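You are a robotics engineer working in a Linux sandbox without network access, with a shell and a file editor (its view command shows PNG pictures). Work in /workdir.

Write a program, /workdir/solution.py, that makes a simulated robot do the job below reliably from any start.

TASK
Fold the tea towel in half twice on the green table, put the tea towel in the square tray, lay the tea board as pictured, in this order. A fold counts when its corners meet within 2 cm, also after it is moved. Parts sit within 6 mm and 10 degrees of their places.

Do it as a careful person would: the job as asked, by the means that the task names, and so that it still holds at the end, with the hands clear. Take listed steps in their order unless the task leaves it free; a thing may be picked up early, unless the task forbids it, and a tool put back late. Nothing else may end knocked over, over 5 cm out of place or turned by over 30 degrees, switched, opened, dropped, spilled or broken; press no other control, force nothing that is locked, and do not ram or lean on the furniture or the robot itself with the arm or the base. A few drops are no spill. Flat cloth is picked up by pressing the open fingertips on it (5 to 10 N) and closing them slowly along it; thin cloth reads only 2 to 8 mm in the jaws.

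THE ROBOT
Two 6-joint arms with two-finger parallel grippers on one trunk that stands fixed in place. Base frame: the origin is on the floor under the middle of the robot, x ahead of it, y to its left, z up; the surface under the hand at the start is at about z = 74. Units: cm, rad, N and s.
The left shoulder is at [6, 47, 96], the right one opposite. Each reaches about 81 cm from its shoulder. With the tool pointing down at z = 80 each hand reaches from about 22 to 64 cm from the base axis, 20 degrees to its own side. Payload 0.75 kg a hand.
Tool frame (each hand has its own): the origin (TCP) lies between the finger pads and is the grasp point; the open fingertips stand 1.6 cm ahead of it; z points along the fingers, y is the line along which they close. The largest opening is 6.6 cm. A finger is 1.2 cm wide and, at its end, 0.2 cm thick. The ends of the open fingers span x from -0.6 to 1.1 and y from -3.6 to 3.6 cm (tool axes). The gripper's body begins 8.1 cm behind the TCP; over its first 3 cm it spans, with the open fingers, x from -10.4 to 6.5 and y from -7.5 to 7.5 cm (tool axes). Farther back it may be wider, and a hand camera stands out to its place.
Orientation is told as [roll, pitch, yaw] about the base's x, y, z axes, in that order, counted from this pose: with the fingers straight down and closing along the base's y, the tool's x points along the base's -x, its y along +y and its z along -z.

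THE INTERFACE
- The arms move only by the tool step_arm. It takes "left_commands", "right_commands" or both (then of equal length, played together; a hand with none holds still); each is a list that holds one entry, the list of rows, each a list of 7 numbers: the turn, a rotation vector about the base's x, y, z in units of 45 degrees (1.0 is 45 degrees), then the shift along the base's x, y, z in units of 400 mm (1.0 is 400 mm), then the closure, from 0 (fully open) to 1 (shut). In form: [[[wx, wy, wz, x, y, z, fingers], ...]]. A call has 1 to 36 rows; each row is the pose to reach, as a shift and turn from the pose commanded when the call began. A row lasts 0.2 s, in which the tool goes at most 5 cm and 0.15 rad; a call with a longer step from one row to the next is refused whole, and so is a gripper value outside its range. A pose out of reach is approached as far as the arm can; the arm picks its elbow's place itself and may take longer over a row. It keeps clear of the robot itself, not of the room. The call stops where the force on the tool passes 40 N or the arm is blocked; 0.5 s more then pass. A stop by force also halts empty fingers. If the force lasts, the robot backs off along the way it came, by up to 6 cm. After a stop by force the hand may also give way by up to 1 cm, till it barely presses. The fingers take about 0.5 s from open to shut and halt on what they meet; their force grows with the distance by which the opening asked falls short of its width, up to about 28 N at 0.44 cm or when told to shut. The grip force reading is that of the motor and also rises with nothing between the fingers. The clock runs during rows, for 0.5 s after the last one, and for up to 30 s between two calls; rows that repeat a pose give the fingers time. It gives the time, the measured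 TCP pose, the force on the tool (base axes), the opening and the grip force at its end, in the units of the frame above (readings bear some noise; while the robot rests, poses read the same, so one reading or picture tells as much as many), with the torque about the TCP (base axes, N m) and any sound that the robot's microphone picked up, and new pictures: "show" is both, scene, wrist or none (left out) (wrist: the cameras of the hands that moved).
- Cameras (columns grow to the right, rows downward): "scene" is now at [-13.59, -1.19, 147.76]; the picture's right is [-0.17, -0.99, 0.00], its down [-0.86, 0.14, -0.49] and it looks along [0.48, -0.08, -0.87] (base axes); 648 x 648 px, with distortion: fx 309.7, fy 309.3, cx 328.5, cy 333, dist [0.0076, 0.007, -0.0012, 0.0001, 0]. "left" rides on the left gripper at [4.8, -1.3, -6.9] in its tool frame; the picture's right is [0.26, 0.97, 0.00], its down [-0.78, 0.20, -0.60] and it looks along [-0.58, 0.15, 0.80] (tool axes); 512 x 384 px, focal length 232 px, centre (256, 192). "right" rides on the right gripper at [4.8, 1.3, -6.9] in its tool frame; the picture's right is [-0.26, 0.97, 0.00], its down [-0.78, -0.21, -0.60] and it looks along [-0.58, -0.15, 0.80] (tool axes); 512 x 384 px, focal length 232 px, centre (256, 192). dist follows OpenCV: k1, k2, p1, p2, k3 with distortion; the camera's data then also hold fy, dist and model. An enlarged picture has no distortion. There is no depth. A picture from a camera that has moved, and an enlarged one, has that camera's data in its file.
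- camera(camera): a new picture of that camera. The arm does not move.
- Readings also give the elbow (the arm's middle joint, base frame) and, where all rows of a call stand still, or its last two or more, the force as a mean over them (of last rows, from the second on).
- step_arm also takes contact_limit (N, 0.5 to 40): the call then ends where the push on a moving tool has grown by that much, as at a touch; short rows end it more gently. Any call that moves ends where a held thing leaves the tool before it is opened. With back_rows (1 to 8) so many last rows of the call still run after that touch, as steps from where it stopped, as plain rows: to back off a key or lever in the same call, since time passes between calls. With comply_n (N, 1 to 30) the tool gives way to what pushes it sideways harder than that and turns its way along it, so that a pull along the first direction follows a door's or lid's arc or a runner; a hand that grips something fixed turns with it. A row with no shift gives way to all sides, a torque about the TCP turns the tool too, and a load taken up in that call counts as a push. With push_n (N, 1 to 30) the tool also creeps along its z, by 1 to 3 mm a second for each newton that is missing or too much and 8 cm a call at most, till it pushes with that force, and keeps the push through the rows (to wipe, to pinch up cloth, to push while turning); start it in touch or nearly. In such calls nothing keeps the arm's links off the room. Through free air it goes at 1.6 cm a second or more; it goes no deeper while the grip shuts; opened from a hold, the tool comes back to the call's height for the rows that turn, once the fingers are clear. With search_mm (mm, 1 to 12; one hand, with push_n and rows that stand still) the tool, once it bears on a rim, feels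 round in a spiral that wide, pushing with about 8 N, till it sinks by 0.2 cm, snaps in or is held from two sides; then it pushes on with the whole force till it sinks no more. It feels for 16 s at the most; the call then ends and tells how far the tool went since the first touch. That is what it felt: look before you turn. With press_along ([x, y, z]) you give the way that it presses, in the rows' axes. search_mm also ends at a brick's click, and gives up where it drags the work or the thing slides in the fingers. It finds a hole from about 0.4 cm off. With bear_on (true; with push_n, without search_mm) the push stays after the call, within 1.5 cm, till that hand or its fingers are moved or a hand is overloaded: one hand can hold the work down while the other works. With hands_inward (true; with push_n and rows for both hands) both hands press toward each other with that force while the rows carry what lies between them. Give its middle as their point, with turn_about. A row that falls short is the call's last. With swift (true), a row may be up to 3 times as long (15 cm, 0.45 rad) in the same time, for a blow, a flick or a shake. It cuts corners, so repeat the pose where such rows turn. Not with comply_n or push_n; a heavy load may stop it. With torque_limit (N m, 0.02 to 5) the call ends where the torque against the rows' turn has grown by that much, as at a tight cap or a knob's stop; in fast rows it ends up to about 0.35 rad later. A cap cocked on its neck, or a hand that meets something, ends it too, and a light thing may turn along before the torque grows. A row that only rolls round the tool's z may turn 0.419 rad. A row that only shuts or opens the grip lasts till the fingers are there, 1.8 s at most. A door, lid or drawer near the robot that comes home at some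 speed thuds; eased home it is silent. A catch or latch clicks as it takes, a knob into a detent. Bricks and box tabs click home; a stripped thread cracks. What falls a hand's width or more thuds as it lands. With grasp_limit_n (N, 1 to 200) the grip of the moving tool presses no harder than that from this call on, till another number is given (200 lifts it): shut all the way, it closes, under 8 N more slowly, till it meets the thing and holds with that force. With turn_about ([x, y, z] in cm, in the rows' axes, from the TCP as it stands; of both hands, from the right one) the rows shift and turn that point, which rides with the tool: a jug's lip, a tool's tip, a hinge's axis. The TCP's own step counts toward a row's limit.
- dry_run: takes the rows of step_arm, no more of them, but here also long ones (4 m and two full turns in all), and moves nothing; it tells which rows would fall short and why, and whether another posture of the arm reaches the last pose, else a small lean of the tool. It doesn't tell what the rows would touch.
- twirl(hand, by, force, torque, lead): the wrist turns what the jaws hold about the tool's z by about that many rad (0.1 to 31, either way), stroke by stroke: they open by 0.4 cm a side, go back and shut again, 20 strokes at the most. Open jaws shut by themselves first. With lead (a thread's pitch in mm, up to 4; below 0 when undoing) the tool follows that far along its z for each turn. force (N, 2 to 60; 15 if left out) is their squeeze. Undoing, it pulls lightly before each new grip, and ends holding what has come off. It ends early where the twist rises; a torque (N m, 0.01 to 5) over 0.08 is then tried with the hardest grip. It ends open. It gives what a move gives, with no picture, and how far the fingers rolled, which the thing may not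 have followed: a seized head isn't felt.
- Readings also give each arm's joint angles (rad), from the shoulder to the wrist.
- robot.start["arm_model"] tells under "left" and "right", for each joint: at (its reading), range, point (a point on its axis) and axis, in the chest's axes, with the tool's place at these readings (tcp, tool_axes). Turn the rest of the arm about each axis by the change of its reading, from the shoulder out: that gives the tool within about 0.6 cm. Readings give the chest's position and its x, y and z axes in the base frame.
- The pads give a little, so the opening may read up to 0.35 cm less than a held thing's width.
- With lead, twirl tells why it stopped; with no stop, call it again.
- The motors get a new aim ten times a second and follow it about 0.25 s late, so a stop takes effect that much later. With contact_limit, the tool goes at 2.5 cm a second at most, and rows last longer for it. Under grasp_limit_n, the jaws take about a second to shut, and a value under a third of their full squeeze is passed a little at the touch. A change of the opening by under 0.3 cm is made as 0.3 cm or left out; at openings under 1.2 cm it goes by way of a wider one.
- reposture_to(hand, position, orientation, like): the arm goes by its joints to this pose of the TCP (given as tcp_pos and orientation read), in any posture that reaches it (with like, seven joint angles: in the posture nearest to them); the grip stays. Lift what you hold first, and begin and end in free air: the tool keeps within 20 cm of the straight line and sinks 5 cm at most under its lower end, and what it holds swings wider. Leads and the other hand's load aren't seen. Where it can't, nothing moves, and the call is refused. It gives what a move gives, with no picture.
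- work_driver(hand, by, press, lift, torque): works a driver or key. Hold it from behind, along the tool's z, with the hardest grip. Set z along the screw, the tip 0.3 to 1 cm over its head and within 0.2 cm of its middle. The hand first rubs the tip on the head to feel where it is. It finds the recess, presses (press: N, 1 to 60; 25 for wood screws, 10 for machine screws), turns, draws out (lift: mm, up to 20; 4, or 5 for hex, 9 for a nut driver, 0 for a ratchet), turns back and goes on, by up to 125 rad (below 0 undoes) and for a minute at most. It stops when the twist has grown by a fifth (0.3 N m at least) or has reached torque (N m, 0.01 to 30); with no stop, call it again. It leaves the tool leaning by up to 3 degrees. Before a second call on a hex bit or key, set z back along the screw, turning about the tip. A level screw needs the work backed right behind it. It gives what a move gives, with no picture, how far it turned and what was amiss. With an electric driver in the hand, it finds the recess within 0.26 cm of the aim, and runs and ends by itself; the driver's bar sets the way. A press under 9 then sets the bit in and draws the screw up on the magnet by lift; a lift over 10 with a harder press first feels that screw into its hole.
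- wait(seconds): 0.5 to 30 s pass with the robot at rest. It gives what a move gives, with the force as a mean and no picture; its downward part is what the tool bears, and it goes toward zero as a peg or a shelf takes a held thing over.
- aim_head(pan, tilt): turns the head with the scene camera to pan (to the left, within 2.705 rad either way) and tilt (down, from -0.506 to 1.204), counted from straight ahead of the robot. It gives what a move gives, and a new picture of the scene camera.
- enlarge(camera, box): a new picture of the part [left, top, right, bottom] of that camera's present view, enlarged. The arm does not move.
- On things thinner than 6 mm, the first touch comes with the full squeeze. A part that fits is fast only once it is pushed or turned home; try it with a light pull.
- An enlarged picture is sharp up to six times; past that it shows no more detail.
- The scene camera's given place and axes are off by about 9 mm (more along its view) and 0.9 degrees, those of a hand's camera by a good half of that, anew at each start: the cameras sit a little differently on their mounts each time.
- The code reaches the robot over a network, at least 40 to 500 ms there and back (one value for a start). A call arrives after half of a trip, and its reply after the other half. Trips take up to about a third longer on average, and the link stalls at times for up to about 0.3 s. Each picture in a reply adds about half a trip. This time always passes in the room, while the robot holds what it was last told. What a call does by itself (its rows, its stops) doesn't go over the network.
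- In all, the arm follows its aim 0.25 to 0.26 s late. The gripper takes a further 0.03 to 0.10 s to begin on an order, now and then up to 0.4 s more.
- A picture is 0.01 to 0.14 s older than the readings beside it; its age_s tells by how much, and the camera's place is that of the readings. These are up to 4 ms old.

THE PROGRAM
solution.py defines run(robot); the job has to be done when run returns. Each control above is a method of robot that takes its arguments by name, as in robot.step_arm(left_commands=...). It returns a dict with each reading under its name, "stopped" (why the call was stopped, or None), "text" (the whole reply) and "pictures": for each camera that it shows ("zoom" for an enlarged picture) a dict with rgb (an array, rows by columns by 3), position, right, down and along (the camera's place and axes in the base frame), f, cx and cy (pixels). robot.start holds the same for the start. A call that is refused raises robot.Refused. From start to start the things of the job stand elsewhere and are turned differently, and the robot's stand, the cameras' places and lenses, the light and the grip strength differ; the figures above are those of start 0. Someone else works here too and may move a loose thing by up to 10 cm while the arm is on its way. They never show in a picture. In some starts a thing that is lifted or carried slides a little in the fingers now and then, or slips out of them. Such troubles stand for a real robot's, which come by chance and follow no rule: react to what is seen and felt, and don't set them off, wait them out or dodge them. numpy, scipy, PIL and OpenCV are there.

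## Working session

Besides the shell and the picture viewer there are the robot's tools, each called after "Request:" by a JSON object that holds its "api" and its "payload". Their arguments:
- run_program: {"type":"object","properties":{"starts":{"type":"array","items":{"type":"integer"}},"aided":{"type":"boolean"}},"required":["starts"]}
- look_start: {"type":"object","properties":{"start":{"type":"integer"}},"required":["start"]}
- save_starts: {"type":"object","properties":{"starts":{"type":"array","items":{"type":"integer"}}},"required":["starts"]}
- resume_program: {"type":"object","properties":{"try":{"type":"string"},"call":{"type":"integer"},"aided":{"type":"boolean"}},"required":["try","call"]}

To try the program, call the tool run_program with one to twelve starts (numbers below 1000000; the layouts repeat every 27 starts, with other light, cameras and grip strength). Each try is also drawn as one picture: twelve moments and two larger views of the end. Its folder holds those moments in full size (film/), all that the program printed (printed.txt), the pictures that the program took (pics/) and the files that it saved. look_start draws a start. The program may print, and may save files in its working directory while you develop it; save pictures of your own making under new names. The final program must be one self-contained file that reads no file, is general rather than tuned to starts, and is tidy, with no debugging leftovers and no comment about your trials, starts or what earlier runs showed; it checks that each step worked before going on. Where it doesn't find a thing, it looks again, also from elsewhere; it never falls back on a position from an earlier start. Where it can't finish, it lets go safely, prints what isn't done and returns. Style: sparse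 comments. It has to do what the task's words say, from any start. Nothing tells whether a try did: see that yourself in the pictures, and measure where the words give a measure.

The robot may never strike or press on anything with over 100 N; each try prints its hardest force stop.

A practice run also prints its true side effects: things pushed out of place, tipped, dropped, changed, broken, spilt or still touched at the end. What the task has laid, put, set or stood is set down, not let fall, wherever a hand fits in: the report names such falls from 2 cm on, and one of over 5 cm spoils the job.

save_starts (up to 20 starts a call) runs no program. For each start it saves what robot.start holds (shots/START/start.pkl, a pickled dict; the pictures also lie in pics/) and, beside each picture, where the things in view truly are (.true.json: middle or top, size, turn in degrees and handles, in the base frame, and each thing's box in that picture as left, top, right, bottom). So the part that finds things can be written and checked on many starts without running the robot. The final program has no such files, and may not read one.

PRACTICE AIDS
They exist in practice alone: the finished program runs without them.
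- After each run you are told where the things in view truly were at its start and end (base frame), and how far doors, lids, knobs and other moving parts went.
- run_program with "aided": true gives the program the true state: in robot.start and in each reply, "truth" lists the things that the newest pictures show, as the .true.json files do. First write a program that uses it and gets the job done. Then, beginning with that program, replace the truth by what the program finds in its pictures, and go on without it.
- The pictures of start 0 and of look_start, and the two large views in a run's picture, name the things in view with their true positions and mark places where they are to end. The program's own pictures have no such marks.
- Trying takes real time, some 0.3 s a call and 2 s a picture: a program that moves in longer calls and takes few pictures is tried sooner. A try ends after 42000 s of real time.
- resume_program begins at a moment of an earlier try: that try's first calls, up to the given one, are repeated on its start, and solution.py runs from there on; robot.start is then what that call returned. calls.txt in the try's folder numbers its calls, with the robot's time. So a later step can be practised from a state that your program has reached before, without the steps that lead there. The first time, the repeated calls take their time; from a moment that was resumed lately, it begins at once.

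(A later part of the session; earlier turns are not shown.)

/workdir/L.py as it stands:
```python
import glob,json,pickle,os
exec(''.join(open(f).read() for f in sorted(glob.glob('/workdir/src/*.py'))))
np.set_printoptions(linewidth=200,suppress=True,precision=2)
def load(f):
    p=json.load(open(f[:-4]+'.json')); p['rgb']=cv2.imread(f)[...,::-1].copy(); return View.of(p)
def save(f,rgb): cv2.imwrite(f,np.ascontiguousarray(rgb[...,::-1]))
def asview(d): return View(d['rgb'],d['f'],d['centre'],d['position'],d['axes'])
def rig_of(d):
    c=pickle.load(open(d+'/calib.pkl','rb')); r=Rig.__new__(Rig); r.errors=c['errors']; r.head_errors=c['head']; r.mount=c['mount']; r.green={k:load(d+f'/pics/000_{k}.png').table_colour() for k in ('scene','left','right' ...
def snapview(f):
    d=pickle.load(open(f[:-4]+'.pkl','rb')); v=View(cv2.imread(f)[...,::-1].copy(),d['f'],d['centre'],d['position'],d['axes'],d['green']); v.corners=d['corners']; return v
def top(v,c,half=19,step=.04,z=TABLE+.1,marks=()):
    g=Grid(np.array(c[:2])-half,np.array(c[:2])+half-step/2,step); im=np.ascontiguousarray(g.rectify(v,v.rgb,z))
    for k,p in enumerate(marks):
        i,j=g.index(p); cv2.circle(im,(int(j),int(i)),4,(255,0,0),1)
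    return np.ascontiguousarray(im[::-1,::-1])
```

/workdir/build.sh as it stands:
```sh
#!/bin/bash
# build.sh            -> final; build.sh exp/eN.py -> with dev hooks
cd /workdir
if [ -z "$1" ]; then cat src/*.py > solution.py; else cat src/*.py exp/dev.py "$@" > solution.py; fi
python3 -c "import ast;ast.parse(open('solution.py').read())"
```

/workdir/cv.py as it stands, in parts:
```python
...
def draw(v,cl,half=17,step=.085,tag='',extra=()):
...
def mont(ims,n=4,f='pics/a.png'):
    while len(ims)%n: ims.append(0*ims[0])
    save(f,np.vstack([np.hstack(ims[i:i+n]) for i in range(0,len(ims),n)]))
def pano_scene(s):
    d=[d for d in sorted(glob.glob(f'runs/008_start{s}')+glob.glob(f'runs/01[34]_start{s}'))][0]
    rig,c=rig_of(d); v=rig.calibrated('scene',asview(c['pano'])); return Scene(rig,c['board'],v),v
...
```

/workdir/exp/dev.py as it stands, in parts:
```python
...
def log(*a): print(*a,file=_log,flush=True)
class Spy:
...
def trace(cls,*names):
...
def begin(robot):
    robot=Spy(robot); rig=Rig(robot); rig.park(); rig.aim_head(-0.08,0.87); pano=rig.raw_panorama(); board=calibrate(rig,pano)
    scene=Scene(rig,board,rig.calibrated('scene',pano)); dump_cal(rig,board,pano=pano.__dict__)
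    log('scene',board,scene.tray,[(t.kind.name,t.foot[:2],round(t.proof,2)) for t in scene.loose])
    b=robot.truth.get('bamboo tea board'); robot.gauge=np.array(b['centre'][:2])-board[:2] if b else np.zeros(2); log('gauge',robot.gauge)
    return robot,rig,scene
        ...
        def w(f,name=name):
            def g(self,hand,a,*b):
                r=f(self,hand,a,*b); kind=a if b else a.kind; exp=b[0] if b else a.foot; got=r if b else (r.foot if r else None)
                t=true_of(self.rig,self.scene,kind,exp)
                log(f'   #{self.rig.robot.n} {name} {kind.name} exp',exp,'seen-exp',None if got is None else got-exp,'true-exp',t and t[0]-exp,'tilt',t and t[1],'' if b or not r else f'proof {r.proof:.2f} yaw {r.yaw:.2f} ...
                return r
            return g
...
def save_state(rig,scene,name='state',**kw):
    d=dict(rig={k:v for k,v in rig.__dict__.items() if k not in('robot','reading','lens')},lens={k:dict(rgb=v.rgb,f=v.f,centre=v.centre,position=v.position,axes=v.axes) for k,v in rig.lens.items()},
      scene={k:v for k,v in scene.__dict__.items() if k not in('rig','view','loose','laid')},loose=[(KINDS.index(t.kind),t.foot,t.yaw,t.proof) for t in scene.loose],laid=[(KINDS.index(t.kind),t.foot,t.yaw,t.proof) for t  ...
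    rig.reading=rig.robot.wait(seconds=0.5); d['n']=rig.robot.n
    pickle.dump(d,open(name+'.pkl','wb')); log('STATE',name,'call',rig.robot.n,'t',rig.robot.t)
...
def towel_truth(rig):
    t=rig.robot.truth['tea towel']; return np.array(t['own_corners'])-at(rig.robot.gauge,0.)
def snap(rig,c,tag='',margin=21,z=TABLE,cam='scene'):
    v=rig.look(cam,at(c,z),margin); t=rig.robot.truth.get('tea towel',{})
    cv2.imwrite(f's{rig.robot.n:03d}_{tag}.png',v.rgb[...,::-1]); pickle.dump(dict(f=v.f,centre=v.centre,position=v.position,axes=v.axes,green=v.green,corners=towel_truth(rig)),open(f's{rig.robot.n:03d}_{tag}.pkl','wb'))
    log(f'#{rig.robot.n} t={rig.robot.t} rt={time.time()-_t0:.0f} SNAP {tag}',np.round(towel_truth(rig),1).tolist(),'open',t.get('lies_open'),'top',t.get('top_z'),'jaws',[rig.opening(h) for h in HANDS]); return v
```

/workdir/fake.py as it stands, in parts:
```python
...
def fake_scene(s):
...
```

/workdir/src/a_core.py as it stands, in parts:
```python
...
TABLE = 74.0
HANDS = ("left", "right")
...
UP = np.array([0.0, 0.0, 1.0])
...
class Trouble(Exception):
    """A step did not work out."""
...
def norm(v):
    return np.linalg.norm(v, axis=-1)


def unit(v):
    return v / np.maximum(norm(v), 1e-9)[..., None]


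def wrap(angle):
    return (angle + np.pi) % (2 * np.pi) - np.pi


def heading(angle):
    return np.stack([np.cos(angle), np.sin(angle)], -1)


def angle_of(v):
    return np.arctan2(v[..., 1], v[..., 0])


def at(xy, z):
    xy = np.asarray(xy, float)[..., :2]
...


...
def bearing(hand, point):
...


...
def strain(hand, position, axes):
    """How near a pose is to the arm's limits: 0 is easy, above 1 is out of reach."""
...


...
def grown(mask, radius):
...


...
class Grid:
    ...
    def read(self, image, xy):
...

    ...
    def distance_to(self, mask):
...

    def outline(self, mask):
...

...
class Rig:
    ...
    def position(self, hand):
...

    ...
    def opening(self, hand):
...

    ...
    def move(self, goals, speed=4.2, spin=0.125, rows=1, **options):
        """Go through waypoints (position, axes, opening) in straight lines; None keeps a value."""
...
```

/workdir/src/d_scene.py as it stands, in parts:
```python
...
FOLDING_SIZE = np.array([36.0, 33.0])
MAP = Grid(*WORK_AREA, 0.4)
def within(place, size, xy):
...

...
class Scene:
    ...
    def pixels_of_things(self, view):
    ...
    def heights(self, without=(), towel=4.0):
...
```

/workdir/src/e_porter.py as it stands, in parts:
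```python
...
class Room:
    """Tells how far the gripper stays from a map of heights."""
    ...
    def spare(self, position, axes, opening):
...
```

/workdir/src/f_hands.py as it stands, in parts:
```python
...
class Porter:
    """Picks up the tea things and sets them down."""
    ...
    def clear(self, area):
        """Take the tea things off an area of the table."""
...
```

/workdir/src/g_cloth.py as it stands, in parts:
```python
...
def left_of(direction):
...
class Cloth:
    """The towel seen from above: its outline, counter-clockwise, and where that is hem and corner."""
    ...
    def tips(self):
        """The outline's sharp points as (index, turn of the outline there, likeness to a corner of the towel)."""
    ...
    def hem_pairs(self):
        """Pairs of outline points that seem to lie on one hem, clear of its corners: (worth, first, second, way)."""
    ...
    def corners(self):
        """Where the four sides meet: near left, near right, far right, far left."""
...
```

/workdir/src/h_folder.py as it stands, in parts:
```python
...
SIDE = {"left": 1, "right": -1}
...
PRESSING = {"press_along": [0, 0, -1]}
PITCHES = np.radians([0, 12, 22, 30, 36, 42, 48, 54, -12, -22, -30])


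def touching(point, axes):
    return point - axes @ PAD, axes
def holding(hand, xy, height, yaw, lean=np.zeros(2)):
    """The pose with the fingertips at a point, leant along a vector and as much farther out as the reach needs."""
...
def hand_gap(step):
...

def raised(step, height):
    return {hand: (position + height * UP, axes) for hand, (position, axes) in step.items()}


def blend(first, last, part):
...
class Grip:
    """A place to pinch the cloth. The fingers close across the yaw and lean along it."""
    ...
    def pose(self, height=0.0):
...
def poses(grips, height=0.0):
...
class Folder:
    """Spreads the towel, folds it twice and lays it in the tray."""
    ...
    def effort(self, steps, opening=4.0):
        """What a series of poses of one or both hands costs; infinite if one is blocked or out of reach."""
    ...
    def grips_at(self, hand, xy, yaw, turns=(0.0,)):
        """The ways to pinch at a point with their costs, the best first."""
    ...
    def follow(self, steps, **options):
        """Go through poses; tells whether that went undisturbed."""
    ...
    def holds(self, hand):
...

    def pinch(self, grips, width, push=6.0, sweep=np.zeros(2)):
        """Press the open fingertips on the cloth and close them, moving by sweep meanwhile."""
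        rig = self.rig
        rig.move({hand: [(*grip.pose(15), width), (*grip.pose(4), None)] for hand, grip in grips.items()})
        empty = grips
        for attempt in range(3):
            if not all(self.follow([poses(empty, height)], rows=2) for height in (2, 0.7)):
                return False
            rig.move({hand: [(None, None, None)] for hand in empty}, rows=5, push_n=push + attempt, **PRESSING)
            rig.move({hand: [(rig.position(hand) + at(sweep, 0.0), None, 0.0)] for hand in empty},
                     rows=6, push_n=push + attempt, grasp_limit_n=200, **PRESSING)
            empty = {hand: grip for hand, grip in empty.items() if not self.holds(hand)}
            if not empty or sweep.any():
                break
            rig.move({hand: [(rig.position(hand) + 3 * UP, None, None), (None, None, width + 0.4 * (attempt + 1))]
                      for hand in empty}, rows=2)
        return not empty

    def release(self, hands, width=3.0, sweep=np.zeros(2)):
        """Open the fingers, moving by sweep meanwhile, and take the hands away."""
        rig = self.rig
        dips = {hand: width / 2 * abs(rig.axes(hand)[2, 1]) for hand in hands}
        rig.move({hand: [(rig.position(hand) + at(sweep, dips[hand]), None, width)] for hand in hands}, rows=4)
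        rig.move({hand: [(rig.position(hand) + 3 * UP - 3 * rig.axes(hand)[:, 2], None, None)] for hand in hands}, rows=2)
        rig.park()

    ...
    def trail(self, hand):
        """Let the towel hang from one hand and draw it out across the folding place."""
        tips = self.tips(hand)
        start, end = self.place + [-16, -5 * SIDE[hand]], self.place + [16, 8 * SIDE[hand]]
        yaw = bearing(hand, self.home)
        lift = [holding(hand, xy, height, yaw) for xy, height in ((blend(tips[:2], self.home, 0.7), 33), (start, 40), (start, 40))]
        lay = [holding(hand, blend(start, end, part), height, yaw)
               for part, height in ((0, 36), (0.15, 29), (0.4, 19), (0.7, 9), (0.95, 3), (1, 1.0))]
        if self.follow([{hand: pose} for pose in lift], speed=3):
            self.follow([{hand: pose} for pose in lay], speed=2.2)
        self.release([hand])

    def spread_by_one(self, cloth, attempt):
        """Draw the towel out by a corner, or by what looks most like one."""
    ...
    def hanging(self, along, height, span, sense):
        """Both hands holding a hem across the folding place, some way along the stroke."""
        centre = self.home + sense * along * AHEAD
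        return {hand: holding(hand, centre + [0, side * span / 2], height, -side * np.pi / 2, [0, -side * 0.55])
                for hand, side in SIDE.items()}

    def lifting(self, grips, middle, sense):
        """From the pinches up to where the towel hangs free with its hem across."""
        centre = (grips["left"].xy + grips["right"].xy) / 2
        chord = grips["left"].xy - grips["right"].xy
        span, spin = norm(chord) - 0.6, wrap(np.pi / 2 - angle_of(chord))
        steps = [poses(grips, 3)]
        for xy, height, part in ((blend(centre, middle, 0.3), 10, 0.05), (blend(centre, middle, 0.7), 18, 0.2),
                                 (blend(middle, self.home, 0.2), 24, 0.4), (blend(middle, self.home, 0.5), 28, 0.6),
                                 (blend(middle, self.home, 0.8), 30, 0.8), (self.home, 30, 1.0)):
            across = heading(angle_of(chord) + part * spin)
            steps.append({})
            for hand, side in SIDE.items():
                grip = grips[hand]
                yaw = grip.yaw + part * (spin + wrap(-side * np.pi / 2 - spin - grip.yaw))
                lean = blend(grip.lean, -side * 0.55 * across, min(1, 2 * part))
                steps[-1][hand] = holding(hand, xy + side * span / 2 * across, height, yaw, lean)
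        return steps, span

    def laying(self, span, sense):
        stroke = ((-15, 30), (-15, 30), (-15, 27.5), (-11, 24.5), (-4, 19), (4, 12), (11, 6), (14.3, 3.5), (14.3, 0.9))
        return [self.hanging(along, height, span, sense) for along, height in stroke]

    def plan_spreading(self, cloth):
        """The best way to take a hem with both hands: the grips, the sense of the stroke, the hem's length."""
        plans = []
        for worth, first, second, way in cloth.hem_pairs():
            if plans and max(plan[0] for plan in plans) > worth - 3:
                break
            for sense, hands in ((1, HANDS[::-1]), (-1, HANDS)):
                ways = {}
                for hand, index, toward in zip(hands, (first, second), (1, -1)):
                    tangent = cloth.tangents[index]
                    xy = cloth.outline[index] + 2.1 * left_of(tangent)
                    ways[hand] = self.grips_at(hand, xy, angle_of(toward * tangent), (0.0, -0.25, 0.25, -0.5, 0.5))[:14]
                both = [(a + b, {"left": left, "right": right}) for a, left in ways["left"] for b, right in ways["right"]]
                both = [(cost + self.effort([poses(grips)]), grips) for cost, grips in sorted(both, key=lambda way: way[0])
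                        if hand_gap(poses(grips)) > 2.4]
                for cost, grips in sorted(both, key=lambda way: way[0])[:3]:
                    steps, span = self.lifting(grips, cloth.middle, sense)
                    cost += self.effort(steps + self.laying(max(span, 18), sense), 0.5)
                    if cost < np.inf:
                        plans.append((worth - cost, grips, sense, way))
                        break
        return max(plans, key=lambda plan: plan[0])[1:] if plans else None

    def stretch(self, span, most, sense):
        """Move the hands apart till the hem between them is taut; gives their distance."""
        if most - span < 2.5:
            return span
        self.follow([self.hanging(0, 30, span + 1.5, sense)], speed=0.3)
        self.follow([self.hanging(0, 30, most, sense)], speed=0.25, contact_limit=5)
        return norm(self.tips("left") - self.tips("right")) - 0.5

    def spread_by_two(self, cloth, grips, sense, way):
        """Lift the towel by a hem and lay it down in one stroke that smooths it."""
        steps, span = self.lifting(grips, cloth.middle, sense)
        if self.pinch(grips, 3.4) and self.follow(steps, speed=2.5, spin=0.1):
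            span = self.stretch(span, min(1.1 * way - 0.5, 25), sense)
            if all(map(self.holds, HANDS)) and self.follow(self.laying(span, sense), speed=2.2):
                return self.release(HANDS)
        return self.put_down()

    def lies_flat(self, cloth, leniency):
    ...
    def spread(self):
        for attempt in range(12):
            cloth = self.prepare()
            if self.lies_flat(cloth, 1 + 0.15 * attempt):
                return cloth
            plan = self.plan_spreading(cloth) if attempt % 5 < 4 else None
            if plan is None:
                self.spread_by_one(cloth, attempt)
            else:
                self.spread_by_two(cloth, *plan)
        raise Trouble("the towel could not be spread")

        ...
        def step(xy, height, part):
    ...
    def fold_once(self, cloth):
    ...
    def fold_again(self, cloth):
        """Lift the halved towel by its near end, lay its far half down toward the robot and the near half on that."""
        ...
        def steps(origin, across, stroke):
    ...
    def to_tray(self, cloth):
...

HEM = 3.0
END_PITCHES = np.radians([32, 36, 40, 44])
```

```bash
cd /workdir; python3 - <<'E'
import re
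p='src/h_folder.py'; s=open(p).read()
s=s.replace('''PITCHES = np.radians([0, 12, 22, 30, 36, 42, 48, 54, -12, -22, -30])
''','''PITCHES = np.radians([0, 12, 22, 30, 36, 42, 48, 54, -12, -22, -30])
END_PITCHES = np.radians([32, 36, 40, 44])
HEM = 3.0
''').replace('''

HEM = 3.0
END_PITCHES = np.radians([32, 36, 40, 44])
''','')
s=s.replace('''def raised(step, height):
    return {hand: (position + height * UP, axes) for hand, (position, axes) in step.items()}
''','''def inward_lean(span):
    """How far two hands have to lean toward each other to pinch a span apart without touching."""
    return np.clip(1.0 - 0.034 * span, 0.25, 0.75)
''')
s=s.replace("-side * np.pi / 2, [0, -side * 0.55])\n                for hand, side in SIDE.items()}","-side * np.pi / 2,\n                              [0, -side * inward_lean(span)]) for hand, side in SIDE.items()}")
s=s.replace('''    def lifting(self, grips, middle, sense):''','''    def lifting(self, grips, middle, way):''')
s=s.replace('''        span, spin = norm(chord) - 0.6, wrap(np.pi / 2 - angle_of(chord))
''','''        span, spin = max(norm(chord) - 0.6, min(0.8 * way, 19)), wrap(np.pi / 2 - angle_of(chord))
''')
s=s.replace('''                lean = blend(grip.lean, -side * 0.55 * across, min(1, 2 * part))
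                steps[-1][hand] = holding(hand, xy + side * span / 2 * across, height, yaw, lean)
''','''                apart = blend(norm(chord) - 0.6, span, min(1, 2 * part))
                lean = blend(grip.lean, -side * inward_lean(apart) * across, min(1, 2 * part))
                steps[-1][hand] = holding(hand, xy + side * apart / 2 * across, height, yaw, lean)
''')
s=s.replace("self.lifting(grips, cloth.middle, sense)","self.lifting(grips, cloth.middle, way)")
open(p,'w').write(s)
E
cat > ff.py <<'E'
from fake import *
import sys
np.set_printoptions(precision=1)
for s in range(27):
    S=fake_scene(s); P=Porter(None,S); S.survey=lambda:None
    def carry(t,p,pl): t.foot=p.foot; return True
    P.carry=carry; F=Folder(None,S,P); P.clear(within(at(F.place,0.),FOLDING_SIZE,MAP.xy)); F.room=Room(S.heights(towel=0))
    out=[]
    def why(steps,o):
        return 's%.1f r%.1f g%.1f'%(max(strain(h,*p) for st in steps for h,p in st.items()),min(F.room.spare(*p,o) for st in steps for p in st.values()),min(hand_gap(st) for st in steps) if len(steps[0])==2 else 9)
    for sense in (1,-1): out.append(f'lay{sense}: '+why(F.laying(20,sense),.5))
    for sense in (1,-1):
        out.append(f'pin{sense}:'+','.join(str([round(np.degrees(w[1].pitch)) for w in F.grips_at(h,F.home+[sense*12.2,sd*10],-sd*np.pi/2,(0,-.25,.25,-.5,.5))[:1]]) for h,sd in SIDE.items()))
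    out.append('mid:'+','.join(str([round(np.degrees(w[1].pitch)) for w in F.grips_at(h,F.home+[0,sd*12.7],-np.pi/2)[:1]]) for h,sd in SIDE.items()))
    print(s,F.place,'front %.0f'%MAP.xy[S.ground&(abs(MAP.xy[...,1]-F.place[1])<15)][:,0].min(),' | '.join(out),flush=True)
E
python3 ff.py
```

```text
0 [44.  -4.4] front 24 lay1: s0.5 r6.0 g5.1 | lay-1: s0.5 r5.1 g5.1 | pin1:[30],[12] | pin-1:[0],[0] | mid:[0],[0]
1 [ 44.  -12.8] front 24 lay1: s0.5 r-0.5 g5.1 | lay-1: s0.5 r8.3 g5.1 | pin1:[],[0] | pin-1:[0],[0] | mid:[12],[0]
2 [43.6  0. ] front 24 lay1: s0.5 r5.1 g5.1 | lay-1: s0.5 r11.1 g5.1 | pin1:[22],[22] | pin-1:[0],[0] | mid:[0],[0]
3 [44.  0.] front 24 lay1: s0.5 r8.0 g5.1 | lay-1: s0.5 r7.5 g5.1 | pin1:[22],[22] | pin-1:[0],[0] | mid:[0],[0]
4 [44.   7.6] front 19 lay1: s0.5 r3.5 g5.1 | lay-1: s0.5 r4.7 g5.1 | pin1:[0],[36] | pin-1:[0],[0] | mid:[0],[0]
5 [ 43.6 -15.6] front 24 lay1: s0.7 r-1.0 g5.1 | lay-1: s0.5 r6.1 g5.1 | pin1:[],[0] | pin-1:[12],[0] | mid:[22],[0]
6 [44.  -4.8] front 19 lay1: s0.5 r3.5 g5.1 | lay-1: s0.5 r5.1 g5.1 | pin1:[30],[12] | pin-1:[0],[0] | mid:[0],[0]
7 [48.4 -0.4] front 19 lay1: s0.5 r1.1 g5.1 | lay-1: s0.5 r2.7 g5.1 | pin1:[30],[36] | pin-1:[0],[0] | mid:[0],[0]
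8 [44.  -6.4] front 24 lay1: s0.5 r4.7 g5.1 | lay-1: s0.5 r6.1 g5.1 | pin1:[30],[12] | pin-1:[0],[0] | mid:[0],[0]
9 [44. -4.] front 24 lay1: s0.5 r6.1 g5.1 | lay-1: s0.5 r5.1 g5.1 | pin1:[30],[12] | pin-1:[0],[0] | mid:[0],[0]
10 [43.6 -4. ] front 24 lay1: s0.5 r4.4 g5.1 | lay-1: s0.5 r6.0 g5.1 | pin1:[30],[12] | pin-1:[0],[0] | mid:[0],[0]
11 [44.  -8.4] front 24 lay1: s0.5 r5.1 g5.1 | lay-1: s0.5 r9.9 g5.1 | pin1:[30],[0] | pin-1:[0],[0] | mid:[0],[0]
12 [44.  -0.8] front 24 lay1: s0.5 r5.6 g5.1 | lay-1: s0.5 r7.7 g5.1 | pin1:[30],[22] | pin-1:[0],[0] | mid:[0],[0]
13 [43.6 -1.2] front 24 lay1: s0.5 r5.6 g5.1 | lay-1: s0.5 r9.5 g5.1 | pin1:[30],[22] | pin-1:[0],[0] | mid:[0],[0]
14 [43.6  0. ] front 24 lay1: s0.5 r4.7 g5.1 | lay-1: s0.5 r8.2 g5.1 | pin1:[22],[22] | pin-1:[0],[0] | mid:[0],[0]
15 [44.  0.] front 24 lay1: s0.5 r7.8 g5.1 | lay-1: s0.5 r9.4 g5.1 | pin1:[22],[22] | pin-1:[0],[0] | mid:[0],[0]
16 [44.  -9.6] front 24 lay1: s0.5 r-0.8 g5.1 | lay-1: s0.5 r9.5 g5.1 | pin1:[30],[0] | pin-1:[0],[0] | mid:[12],[0]
17 [43.6 -6.4] front 24 lay1: s0.5 r4.1 g5.1 | lay-1: s0.5 r6.2 g5.1 | pin1:[30],[12] | pin-1:[0],[0] | mid:[0],[0]
18 [ 43.6 -14.4] front 24 lay1: s0.6 r-0.0 g5.1 | lay-1: s0.5 r5.3 g5.1 | pin1:[],[0] | pin-1:[12],[0] | mid:[22],[0]
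19 [44.  -7.6] front 24 lay1: s0.5 r6.5 g5.1 | lay-1: s0.5 r7.6 g5.1 | pin1:[30],[0] | pin-1:[0],[0] | mid:[0],[0]
20 [48.4 -7.6] front 29 lay1: s0.5 r-0.0 g5.1 | lay-1: s0.5 r9.8 g5.1 | pin1:[],[30] | pin-1:[0],[0] | mid:[12],[0]
21 [44.  -3.6] front 24 lay1: s0.5 r4.7 g5.1 | lay-1: s0.5 r7.3 g5.1 | pin1:[22],[12] | pin-1:[0],[0] | mid:[0],[0]
22 [ 44.  -11.2] front 24 lay1: s0.5 r-0.8 g5.1 | lay-1: s0.5 r8.3 g5.1 | pin1:[42],[0] | pin-1:[0],[0] | mid:[12],[0]
23 [ 43.6 -20.8] front 24 lay1: s2.7 r-1.0 g7.7 | lay-1: s1.0 r5.3 g5.1 | pin1:[],[0] | pin-1:[22],[0] | mid:[22],[0]
24 [ 44.  -15.2] front 24 lay1: s0.7 r-0.9 g5.1 | lay-1: s0.5 r5.9 g5.1 | pin1:[],[0] | pin-1:[12],[0] | mid:[22],[0]
25 [44.  -6.4] front 24 lay1: s0.5 r5.7 g5.1 | lay-1: s0.5 r8.9 g5.1 | pin1:[30],[12] | pin-1:[0],[0] | mid:[0],[0]
26 [43.6  0. ] front 24 lay1: s0.5 r5.5 g5.1 | lay-1: s0.5 r10.9 g5.1 | pin1:[22],[22] | pin-1:[0],[0] | mid:[0],[0]
```

```bash
cd /workdir; python3 - <<'E'
p='src/h_folder.py'; s=open(p).read()
a=s.index('    def laying(self, span, sense):'); b=s.index('    def stretch(self')
s=s[:a]+'''    def laying(self, span, sense):
        """The stroke that lays the hanging towel down, cut short where the hands do not reach; None if they never do."""
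        stroke = ((-15, 30), (-15, 30), (-15, 27.5), (-11, 24.5), (-4, 19), (4, 12), (11, 6), (14.3, 3.5), (14.3, 0.9))
        for end in (14.3, 12, 10, 8, 6):
            steps = [self.hanging(min(along, end), height, span, sense) for along, height in stroke]
            if self.effort(steps, 3.0) < np.inf:
                return steps
        return None

    def hem_grips(self, cloth, pair, hands):
        """The best grips of both hands on a hem, with their cost."""
        ways = {}
        for hand, index, toward in zip(hands, pair, (1, -1)):
            tangent = cloth.tangents[index]
            xy = cloth.outline[index] + 2.1 * left_of(tangent)
            ways[hand] = self.grips_at(hand, xy, angle_of(toward * tangent), (0.0, -0.25, 0.25, -0.5, 0.5))[:20]
        both = [(a + b, {"left": left, "right": right}) for a, left in ways["left"] for b, right in ways["right"]]
        return [(cost, grips) for cost, grips in sorted(both, key=lambda way: way[0]) if hand_gap(poses(grips)) > 2.8][:4]

    def plan_spreading(self, cloth, pairs):
        """The best way to take a hem with both hands: its worth, the grips, the sense of the stroke, the hem's length."""
        plans = [(-np.inf,)]
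        for worth, first, second, way in pairs:
            if max(plan[0] for plan in plans) > worth - 3:
                break
            for sense, hands in ((1, HANDS[::-1]), (-1, HANDS)):
                for cost, grips in self.hem_grips(cloth, (first, second), hands):
                    cost += self.effort(self.lifting(grips, cloth.middle, way)[0], 0.5)
                    if cost < np.inf:
                        plans.append((worth - cost, grips, sense, way))
                        break
        return max(plans, key=lambda plan: plan[0])

    def draw_near(self, cloth, first, second):
        """Slide the towel under the fingertips so that both hands can reach a hem; tells whether it was tried."""
        ends = cloth.outline[[first, second]]
        middle, along = ends.mean(0), unit(ends[1] - ends[0])
        sense = 1 if along[1] > 0 else -1
        shift = self.home + [8 * sense, np.clip(-self.home[1], -5, 5)] - middle
        spin = np.clip(wrap(sense * np.pi / 2 - angle_of(along)), -0.4, 0.4)
        inner = cloth.grid.xy[cloth.grid.distance_to(~cloth.mask) > 3.5]
        if not len(inner) or norm(shift) < 4:
            return False
        xy = inner[np.argmin(norm(inner - middle - 3.5 * unit(shift)))]
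        plans = []
        for hand in HANDS:
            for cost, grip in self.grips_at(hand, xy, bearing(hand, xy), (0.0, -0.4, 0.4)):
                steps = [{hand: Grip(xy + part * shift, grip.yaw + part * spin, grip.pitch).pose()} for part in (0.5, 1)]
                plans.append((cost + self.effort(steps, 5.5), hand, grip, steps))
        cost, hand, grip, steps = min(plans, key=lambda plan: plan[0], default=(np.inf,) * 4)
        if cost == np.inf:
            return False
        self.hover({hand: grip}, 5.5)
        if self.press({hand: grip}, 4.0):
            self.follow(steps, speed=1.5, push_n=4.0, **PRESSING)
        self.release([hand], 5.5)
        return True

'''+s[b:]
a=s.index('    def pinch(self'); b=s.index('    def release(self')
s=s[:a]+'''    def hover(self, grips, width):
        self.rig.move({hand: [(*grip.pose(15), width), (*grip.pose(4), None)] for hand, grip in grips.items()})

    def press(self, grips, push):
        """Bring the fingertips down on the cloth; tells whether nothing was in the way."""
        if not all(self.follow([poses(grips, height)], rows=2) for height in (2, 0.7)):
            return False
        self.rig.move({hand: [(None, None, None)] for hand in grips}, rows=5, push_n=push, **PRESSING)
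        return True

    def pinch(self, grips, width, push=6.0, sweep=np.zeros(2)):
        """Press the open fingertips on the cloth and close them, moving by sweep meanwhile."""
        rig = self.rig
        self.hover(grips, width)
        empty = grips
        for attempt in range(3):
            if not self.press(empty, push + attempt):
                return False
            rig.move({hand: [(rig.position(hand) + at(sweep, 0.0), None, 0.0)] for hand in empty},
                     rows=6, push_n=push + attempt, grasp_limit_n=200, **PRESSING)
            empty = {hand: grip for hand, grip in empty.items() if not self.holds(hand)}
            if not empty or sweep.any():
                break
            rig.move({hand: [(rig.position(hand) + 3 * UP, None, None), (None, None, width + 0.4 * (attempt + 1))]
                      for hand in empty}, rows=2)
        return not empty

'''+s[b:]
s=s.replace('''            if all(map(self.holds, HANDS)) and self.follow(self.laying(span, sense), speed=2.2):
''','''            stroke = self.laying(span, sense)
            if stroke and all(map(self.holds, HANDS)) and self.follow(stroke, speed=2.2):
''')
a=s.index('            plan = self.plan_spreading(cloth) if'); b=s.index('        raise Trouble("the towel could not be spread")')
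s=s[:a]+'''            pairs = [pair for pair in cloth.hem_pairs() if pair[0] > 9 and attempt % 6 < 5]
            worth, *plan = self.plan_spreading(cloth, pairs)
            if pairs and worth < pairs[0][0] - 7 and self.draw_near(cloth, *pairs[0][1:3]):
                continue
            if plan:
                self.spread_by_two(cloth, *plan)
            else:
                self.spread_by_one(cloth, attempt)
'''+s[b:]
s=s.replace('''        start, end = self.place + [-16, -5 * SIDE[hand]], self.place + [16, 8 * SIDE[hand]]''','''        start, end = self.place + [-10, -13 * SIDE[hand]], self.place + [6, 17 * SIDE[hand]]''')
open(p,'w').write(s)
E
cat > tp.py <<'E'
from cv import *
import sys
ims=[]
for s in (1,11,12,13,15,17,19,20,22,14,4,7):
    S,v=pano_scene(s); P=Porter(None,S); S.survey=lambda:None
    cl=Cloth(v,MAP.xy[S.towel].mean(0),TABLE,grown(S.pixels_of_things(v),3))
    def carry(t,p,pl): t.foot=p.foot; return True
    P.carry=carry; F=Folder(None,S,P); P.clear(within(at(F.place,0.),FOLDING_SIZE,MAP.xy)); F.room=Room(S.heights(towel=0))
    t0=time.time(); pairs=[p for p in cl.hem_pairs() if p[0]>9]; w,*pl=F.plan_spreading(cl,pairs); ex=[]
    F.hover=lambda g,w: ex.extend((q.xy-2.7*left_of(heading(q.yaw)),q.xy+2.7*left_of(heading(q.yaw)),(255,0,255)) for q in g.values()); F.press=lambda g,p:True; F.release=lambda *a:None
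    F.follow=lambda st,**k: ex.append((ex[-1][0]/2+ex[-1][1]/2,list(st[-1].values())[0][0][:2],(255,0,255)))
    slid=pairs and w<pairs[0][0]-7 and F.draw_near(cl,*pairs[0][1:3])
    if pl and not slid:
        g,sense,way=pl
        ex=[(q.xy-1.7*left_of(heading(q.yaw)),q.xy+1.7*left_of(heading(q.yaw)),(255,128,0) if h=='left' else (0,255,0)) for h,q in g.items()]
    print(s,F.place,[round(float(p[0]),1) for p in pairs][:3],round(w,1),slid,pl and ([(q.xy,round(np.degrees(q.yaw)),round(np.degrees(q.pitch))) for q in pl[0].values()],pl[1:]),round(time.time()-t0,1))
    ims.append(draw(v,cl,tag=str(s),extra=ex))
mont(ims)
E
python3 tp.py
```

```text
1 [ 44.  -12.4] [10.2] 6.5 False ([(array([45.01, -6.64]), -65, 42), (array([ 51.83, -16.42]), 173, 12)], [-1, 16.5]) 0.1
11 [44.  -7.2] [10.9] -inf True [] 0.1
12 [44.  -0.4] [18.2, 15.3, 15.3] 15.6 False ([(array([59.37,  2.97]), -56, 42), (array([ 60.28, -10.82]), 46, 30)], [1, 18.0]) 0.1
13 [44.  -1.6] [15.2, 14.2, 14.0] -inf True [] 0.2
15 [44.  0.] [13.1, 10.2, 9.3] 7.5 False ([(array([50.56,  1.63]), -82, 48), (array([58.75, -8.06]), 169, -30)], [-1, 13.5]) 0.1
17 [43.2 -6. ] [] -inf [] [] 0.0
19 [44.  -7.2] [14.3, 12.3, 12.1] 10.6 False ([(array([54.34, -7.86]), -48, 48), (array([ 57.73, -19.17]), 97, 22)], [1, 17.5]) 0.1
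20 [48.4 -7.6] [14.0, 12.5, 11.8] -inf True [] 0.1
22 [ 44.  -10.4] [15.9, 14.5, 14.4] -inf True [] 0.3
14 [43.2  0. ] [11.6, 9.4] 9.6 False ([(array([58.41,  1.44]), -63, 48), (array([56.78, -9.87]), 80, 30)], [1, 16.0]) 0.1
4 [44.   7.6] [] -inf [] [] 0.1
7 [43.6  0. ] [12.1, 11.0] 10.0 False ([(array([55.68, -0.97]), -61, 42), (array([ 55.36, -14.1 ]), 78, 22)], [1, 17.0]) 0.1
```

View /workdir/pics/a.png

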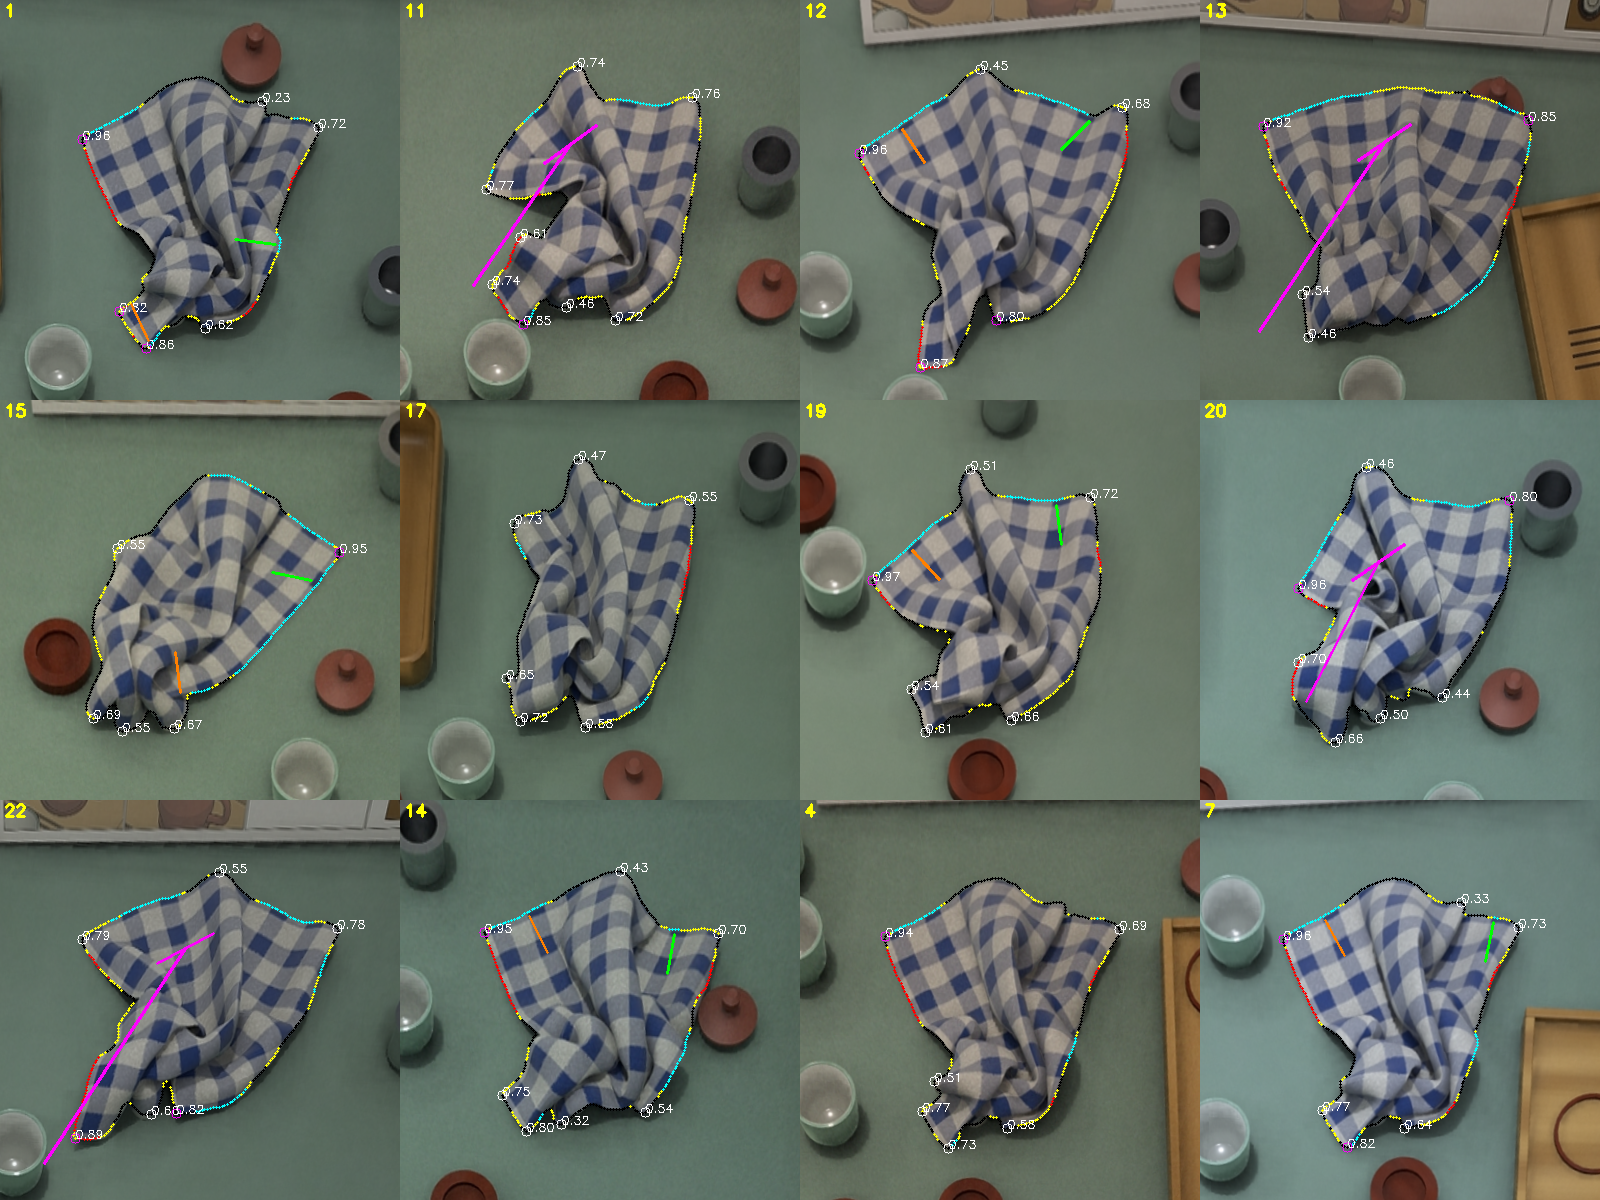

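```bash
cd /workdir; cat > exp/t3.py <<'E'
def watch_folder():
    trace(Folder,'draw_near','spread_by_one','stretch','trail','put_down','fold_once','fold_again','to_tray','near_end','lies_flat')
    def wrapm(name,after):
        f=getattr(Folder,name)
        def g(self,*a,**k):
            r=f(self,*a,**k); after(self,r,*a); return r
        setattr(Folder,name,g)
    def after_pinch(self,r,grips,*a):
        log(f'#{self.rig.robot.n} t={self.rig.robot.t} pinch',r,[(h,g.xy,round(np.degrees(g.yaw)),round(np.degrees(g.pitch)),'tip-aim',self.tips(h)-at(g.xy,TABLE),self.rig.opening(h)) for h,g in grips.items()])
    wrapm('pinch',after_pinch)
    def after_plan(self,r,cloth,pairs): log('   plan',[round(float(p[0]),1) for p in pairs[:3]],round(float(r[0]),1),r[2:])
    wrapm('plan_spreading',after_plan)
    def look(self,points,margin=3.0,floor=TABLE):
        rig=self.rig; view=rig.look("scene",at(points,floor),margin); t=rig.robot.truth.get('tea towel',{})
        n=f's{rig.robot.n:03d}'; cv2.imwrite(n+'.png',view.rgb[...,::-1]); tr=towel_truth(rig) if t else None
        pickle.dump(dict(f=view.f,centre=view.centre,position=view.position,axes=view.axes,green=view.green,corners=tr,floor=floor,middle=(np.min(points,0)+np.max(points,0))/2,others=np.packbits(grown(self.scene.pixels_of_things(view),3))),open(n+'.pkl','wb'))
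        log(f'#{rig.robot.n} t={rig.robot.t} rt={time.time()-_t0:.0f} SNAP',None if tr is None else np.round(tr-[0,0,TABLE],1).tolist(),'top',t.get('top_z'))
        return Cloth(view,(np.min(points,0)+np.max(points,0))/2,floor,grown(self.scene.pixels_of_things(view),3))
    Folder.look=look
def flaws(cl,w,l):
    try: log('   flaws',cl.flaws(w,l),'corners',cl.corners.tolist() and np.round(cl.corners,1).tolist())
    except Trouble as e: log('   flaws',e)
def mism(rig):
    c=towel_truth(rig); return np.round(np.sort(cdist(c,c)[np.triu_indices(4,1)]),1).tolist()
E
cat > exp/e13.py <<'E'
def run(robot):
    robot,rig,scene=begin(robot); watch_folder(); trace(Porter,'set_aside')
    F=Folder(rig,scene,Porter(rig,scene)); log('zone',F.place)
    prep=F.prepare; k=[0]
    def prepare():
        cl=prep(); k[0]+=1; save_state(rig,scene,f'st{k[0]}',place=F.place); flaws(cl,TOWEL,TOWEL)
        if k[0]>5 and not F.lies_flat(cl,2.0): raise Trouble('enough')
        return cl
    F.prepare=prepare
    try:
        cl=F.spread(); print('flat after',k[0]-1)
        if F.fold_once(cl):
            k[0]=-10; cl=F.prepare(); flaws(cl,TOWEL/2,TOWEL); print('fold1',mism(rig))
            if F.fold_again(cl):
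                cl=F.prepare(); flaws(cl,TOWEL/2,TOWEL/2); print('fold2',mism(rig))
                F.to_tray(cl); snap(rig,scene.tray[:2],'tray',14); print('tray',mism(rig))
    except Trouble as e: print('trouble',e)
    except Exception: log(traceback.format_exc()); print('crash')
E
./build.sh exp/t3.py exp/e13.py
```

```text
(no output)
```

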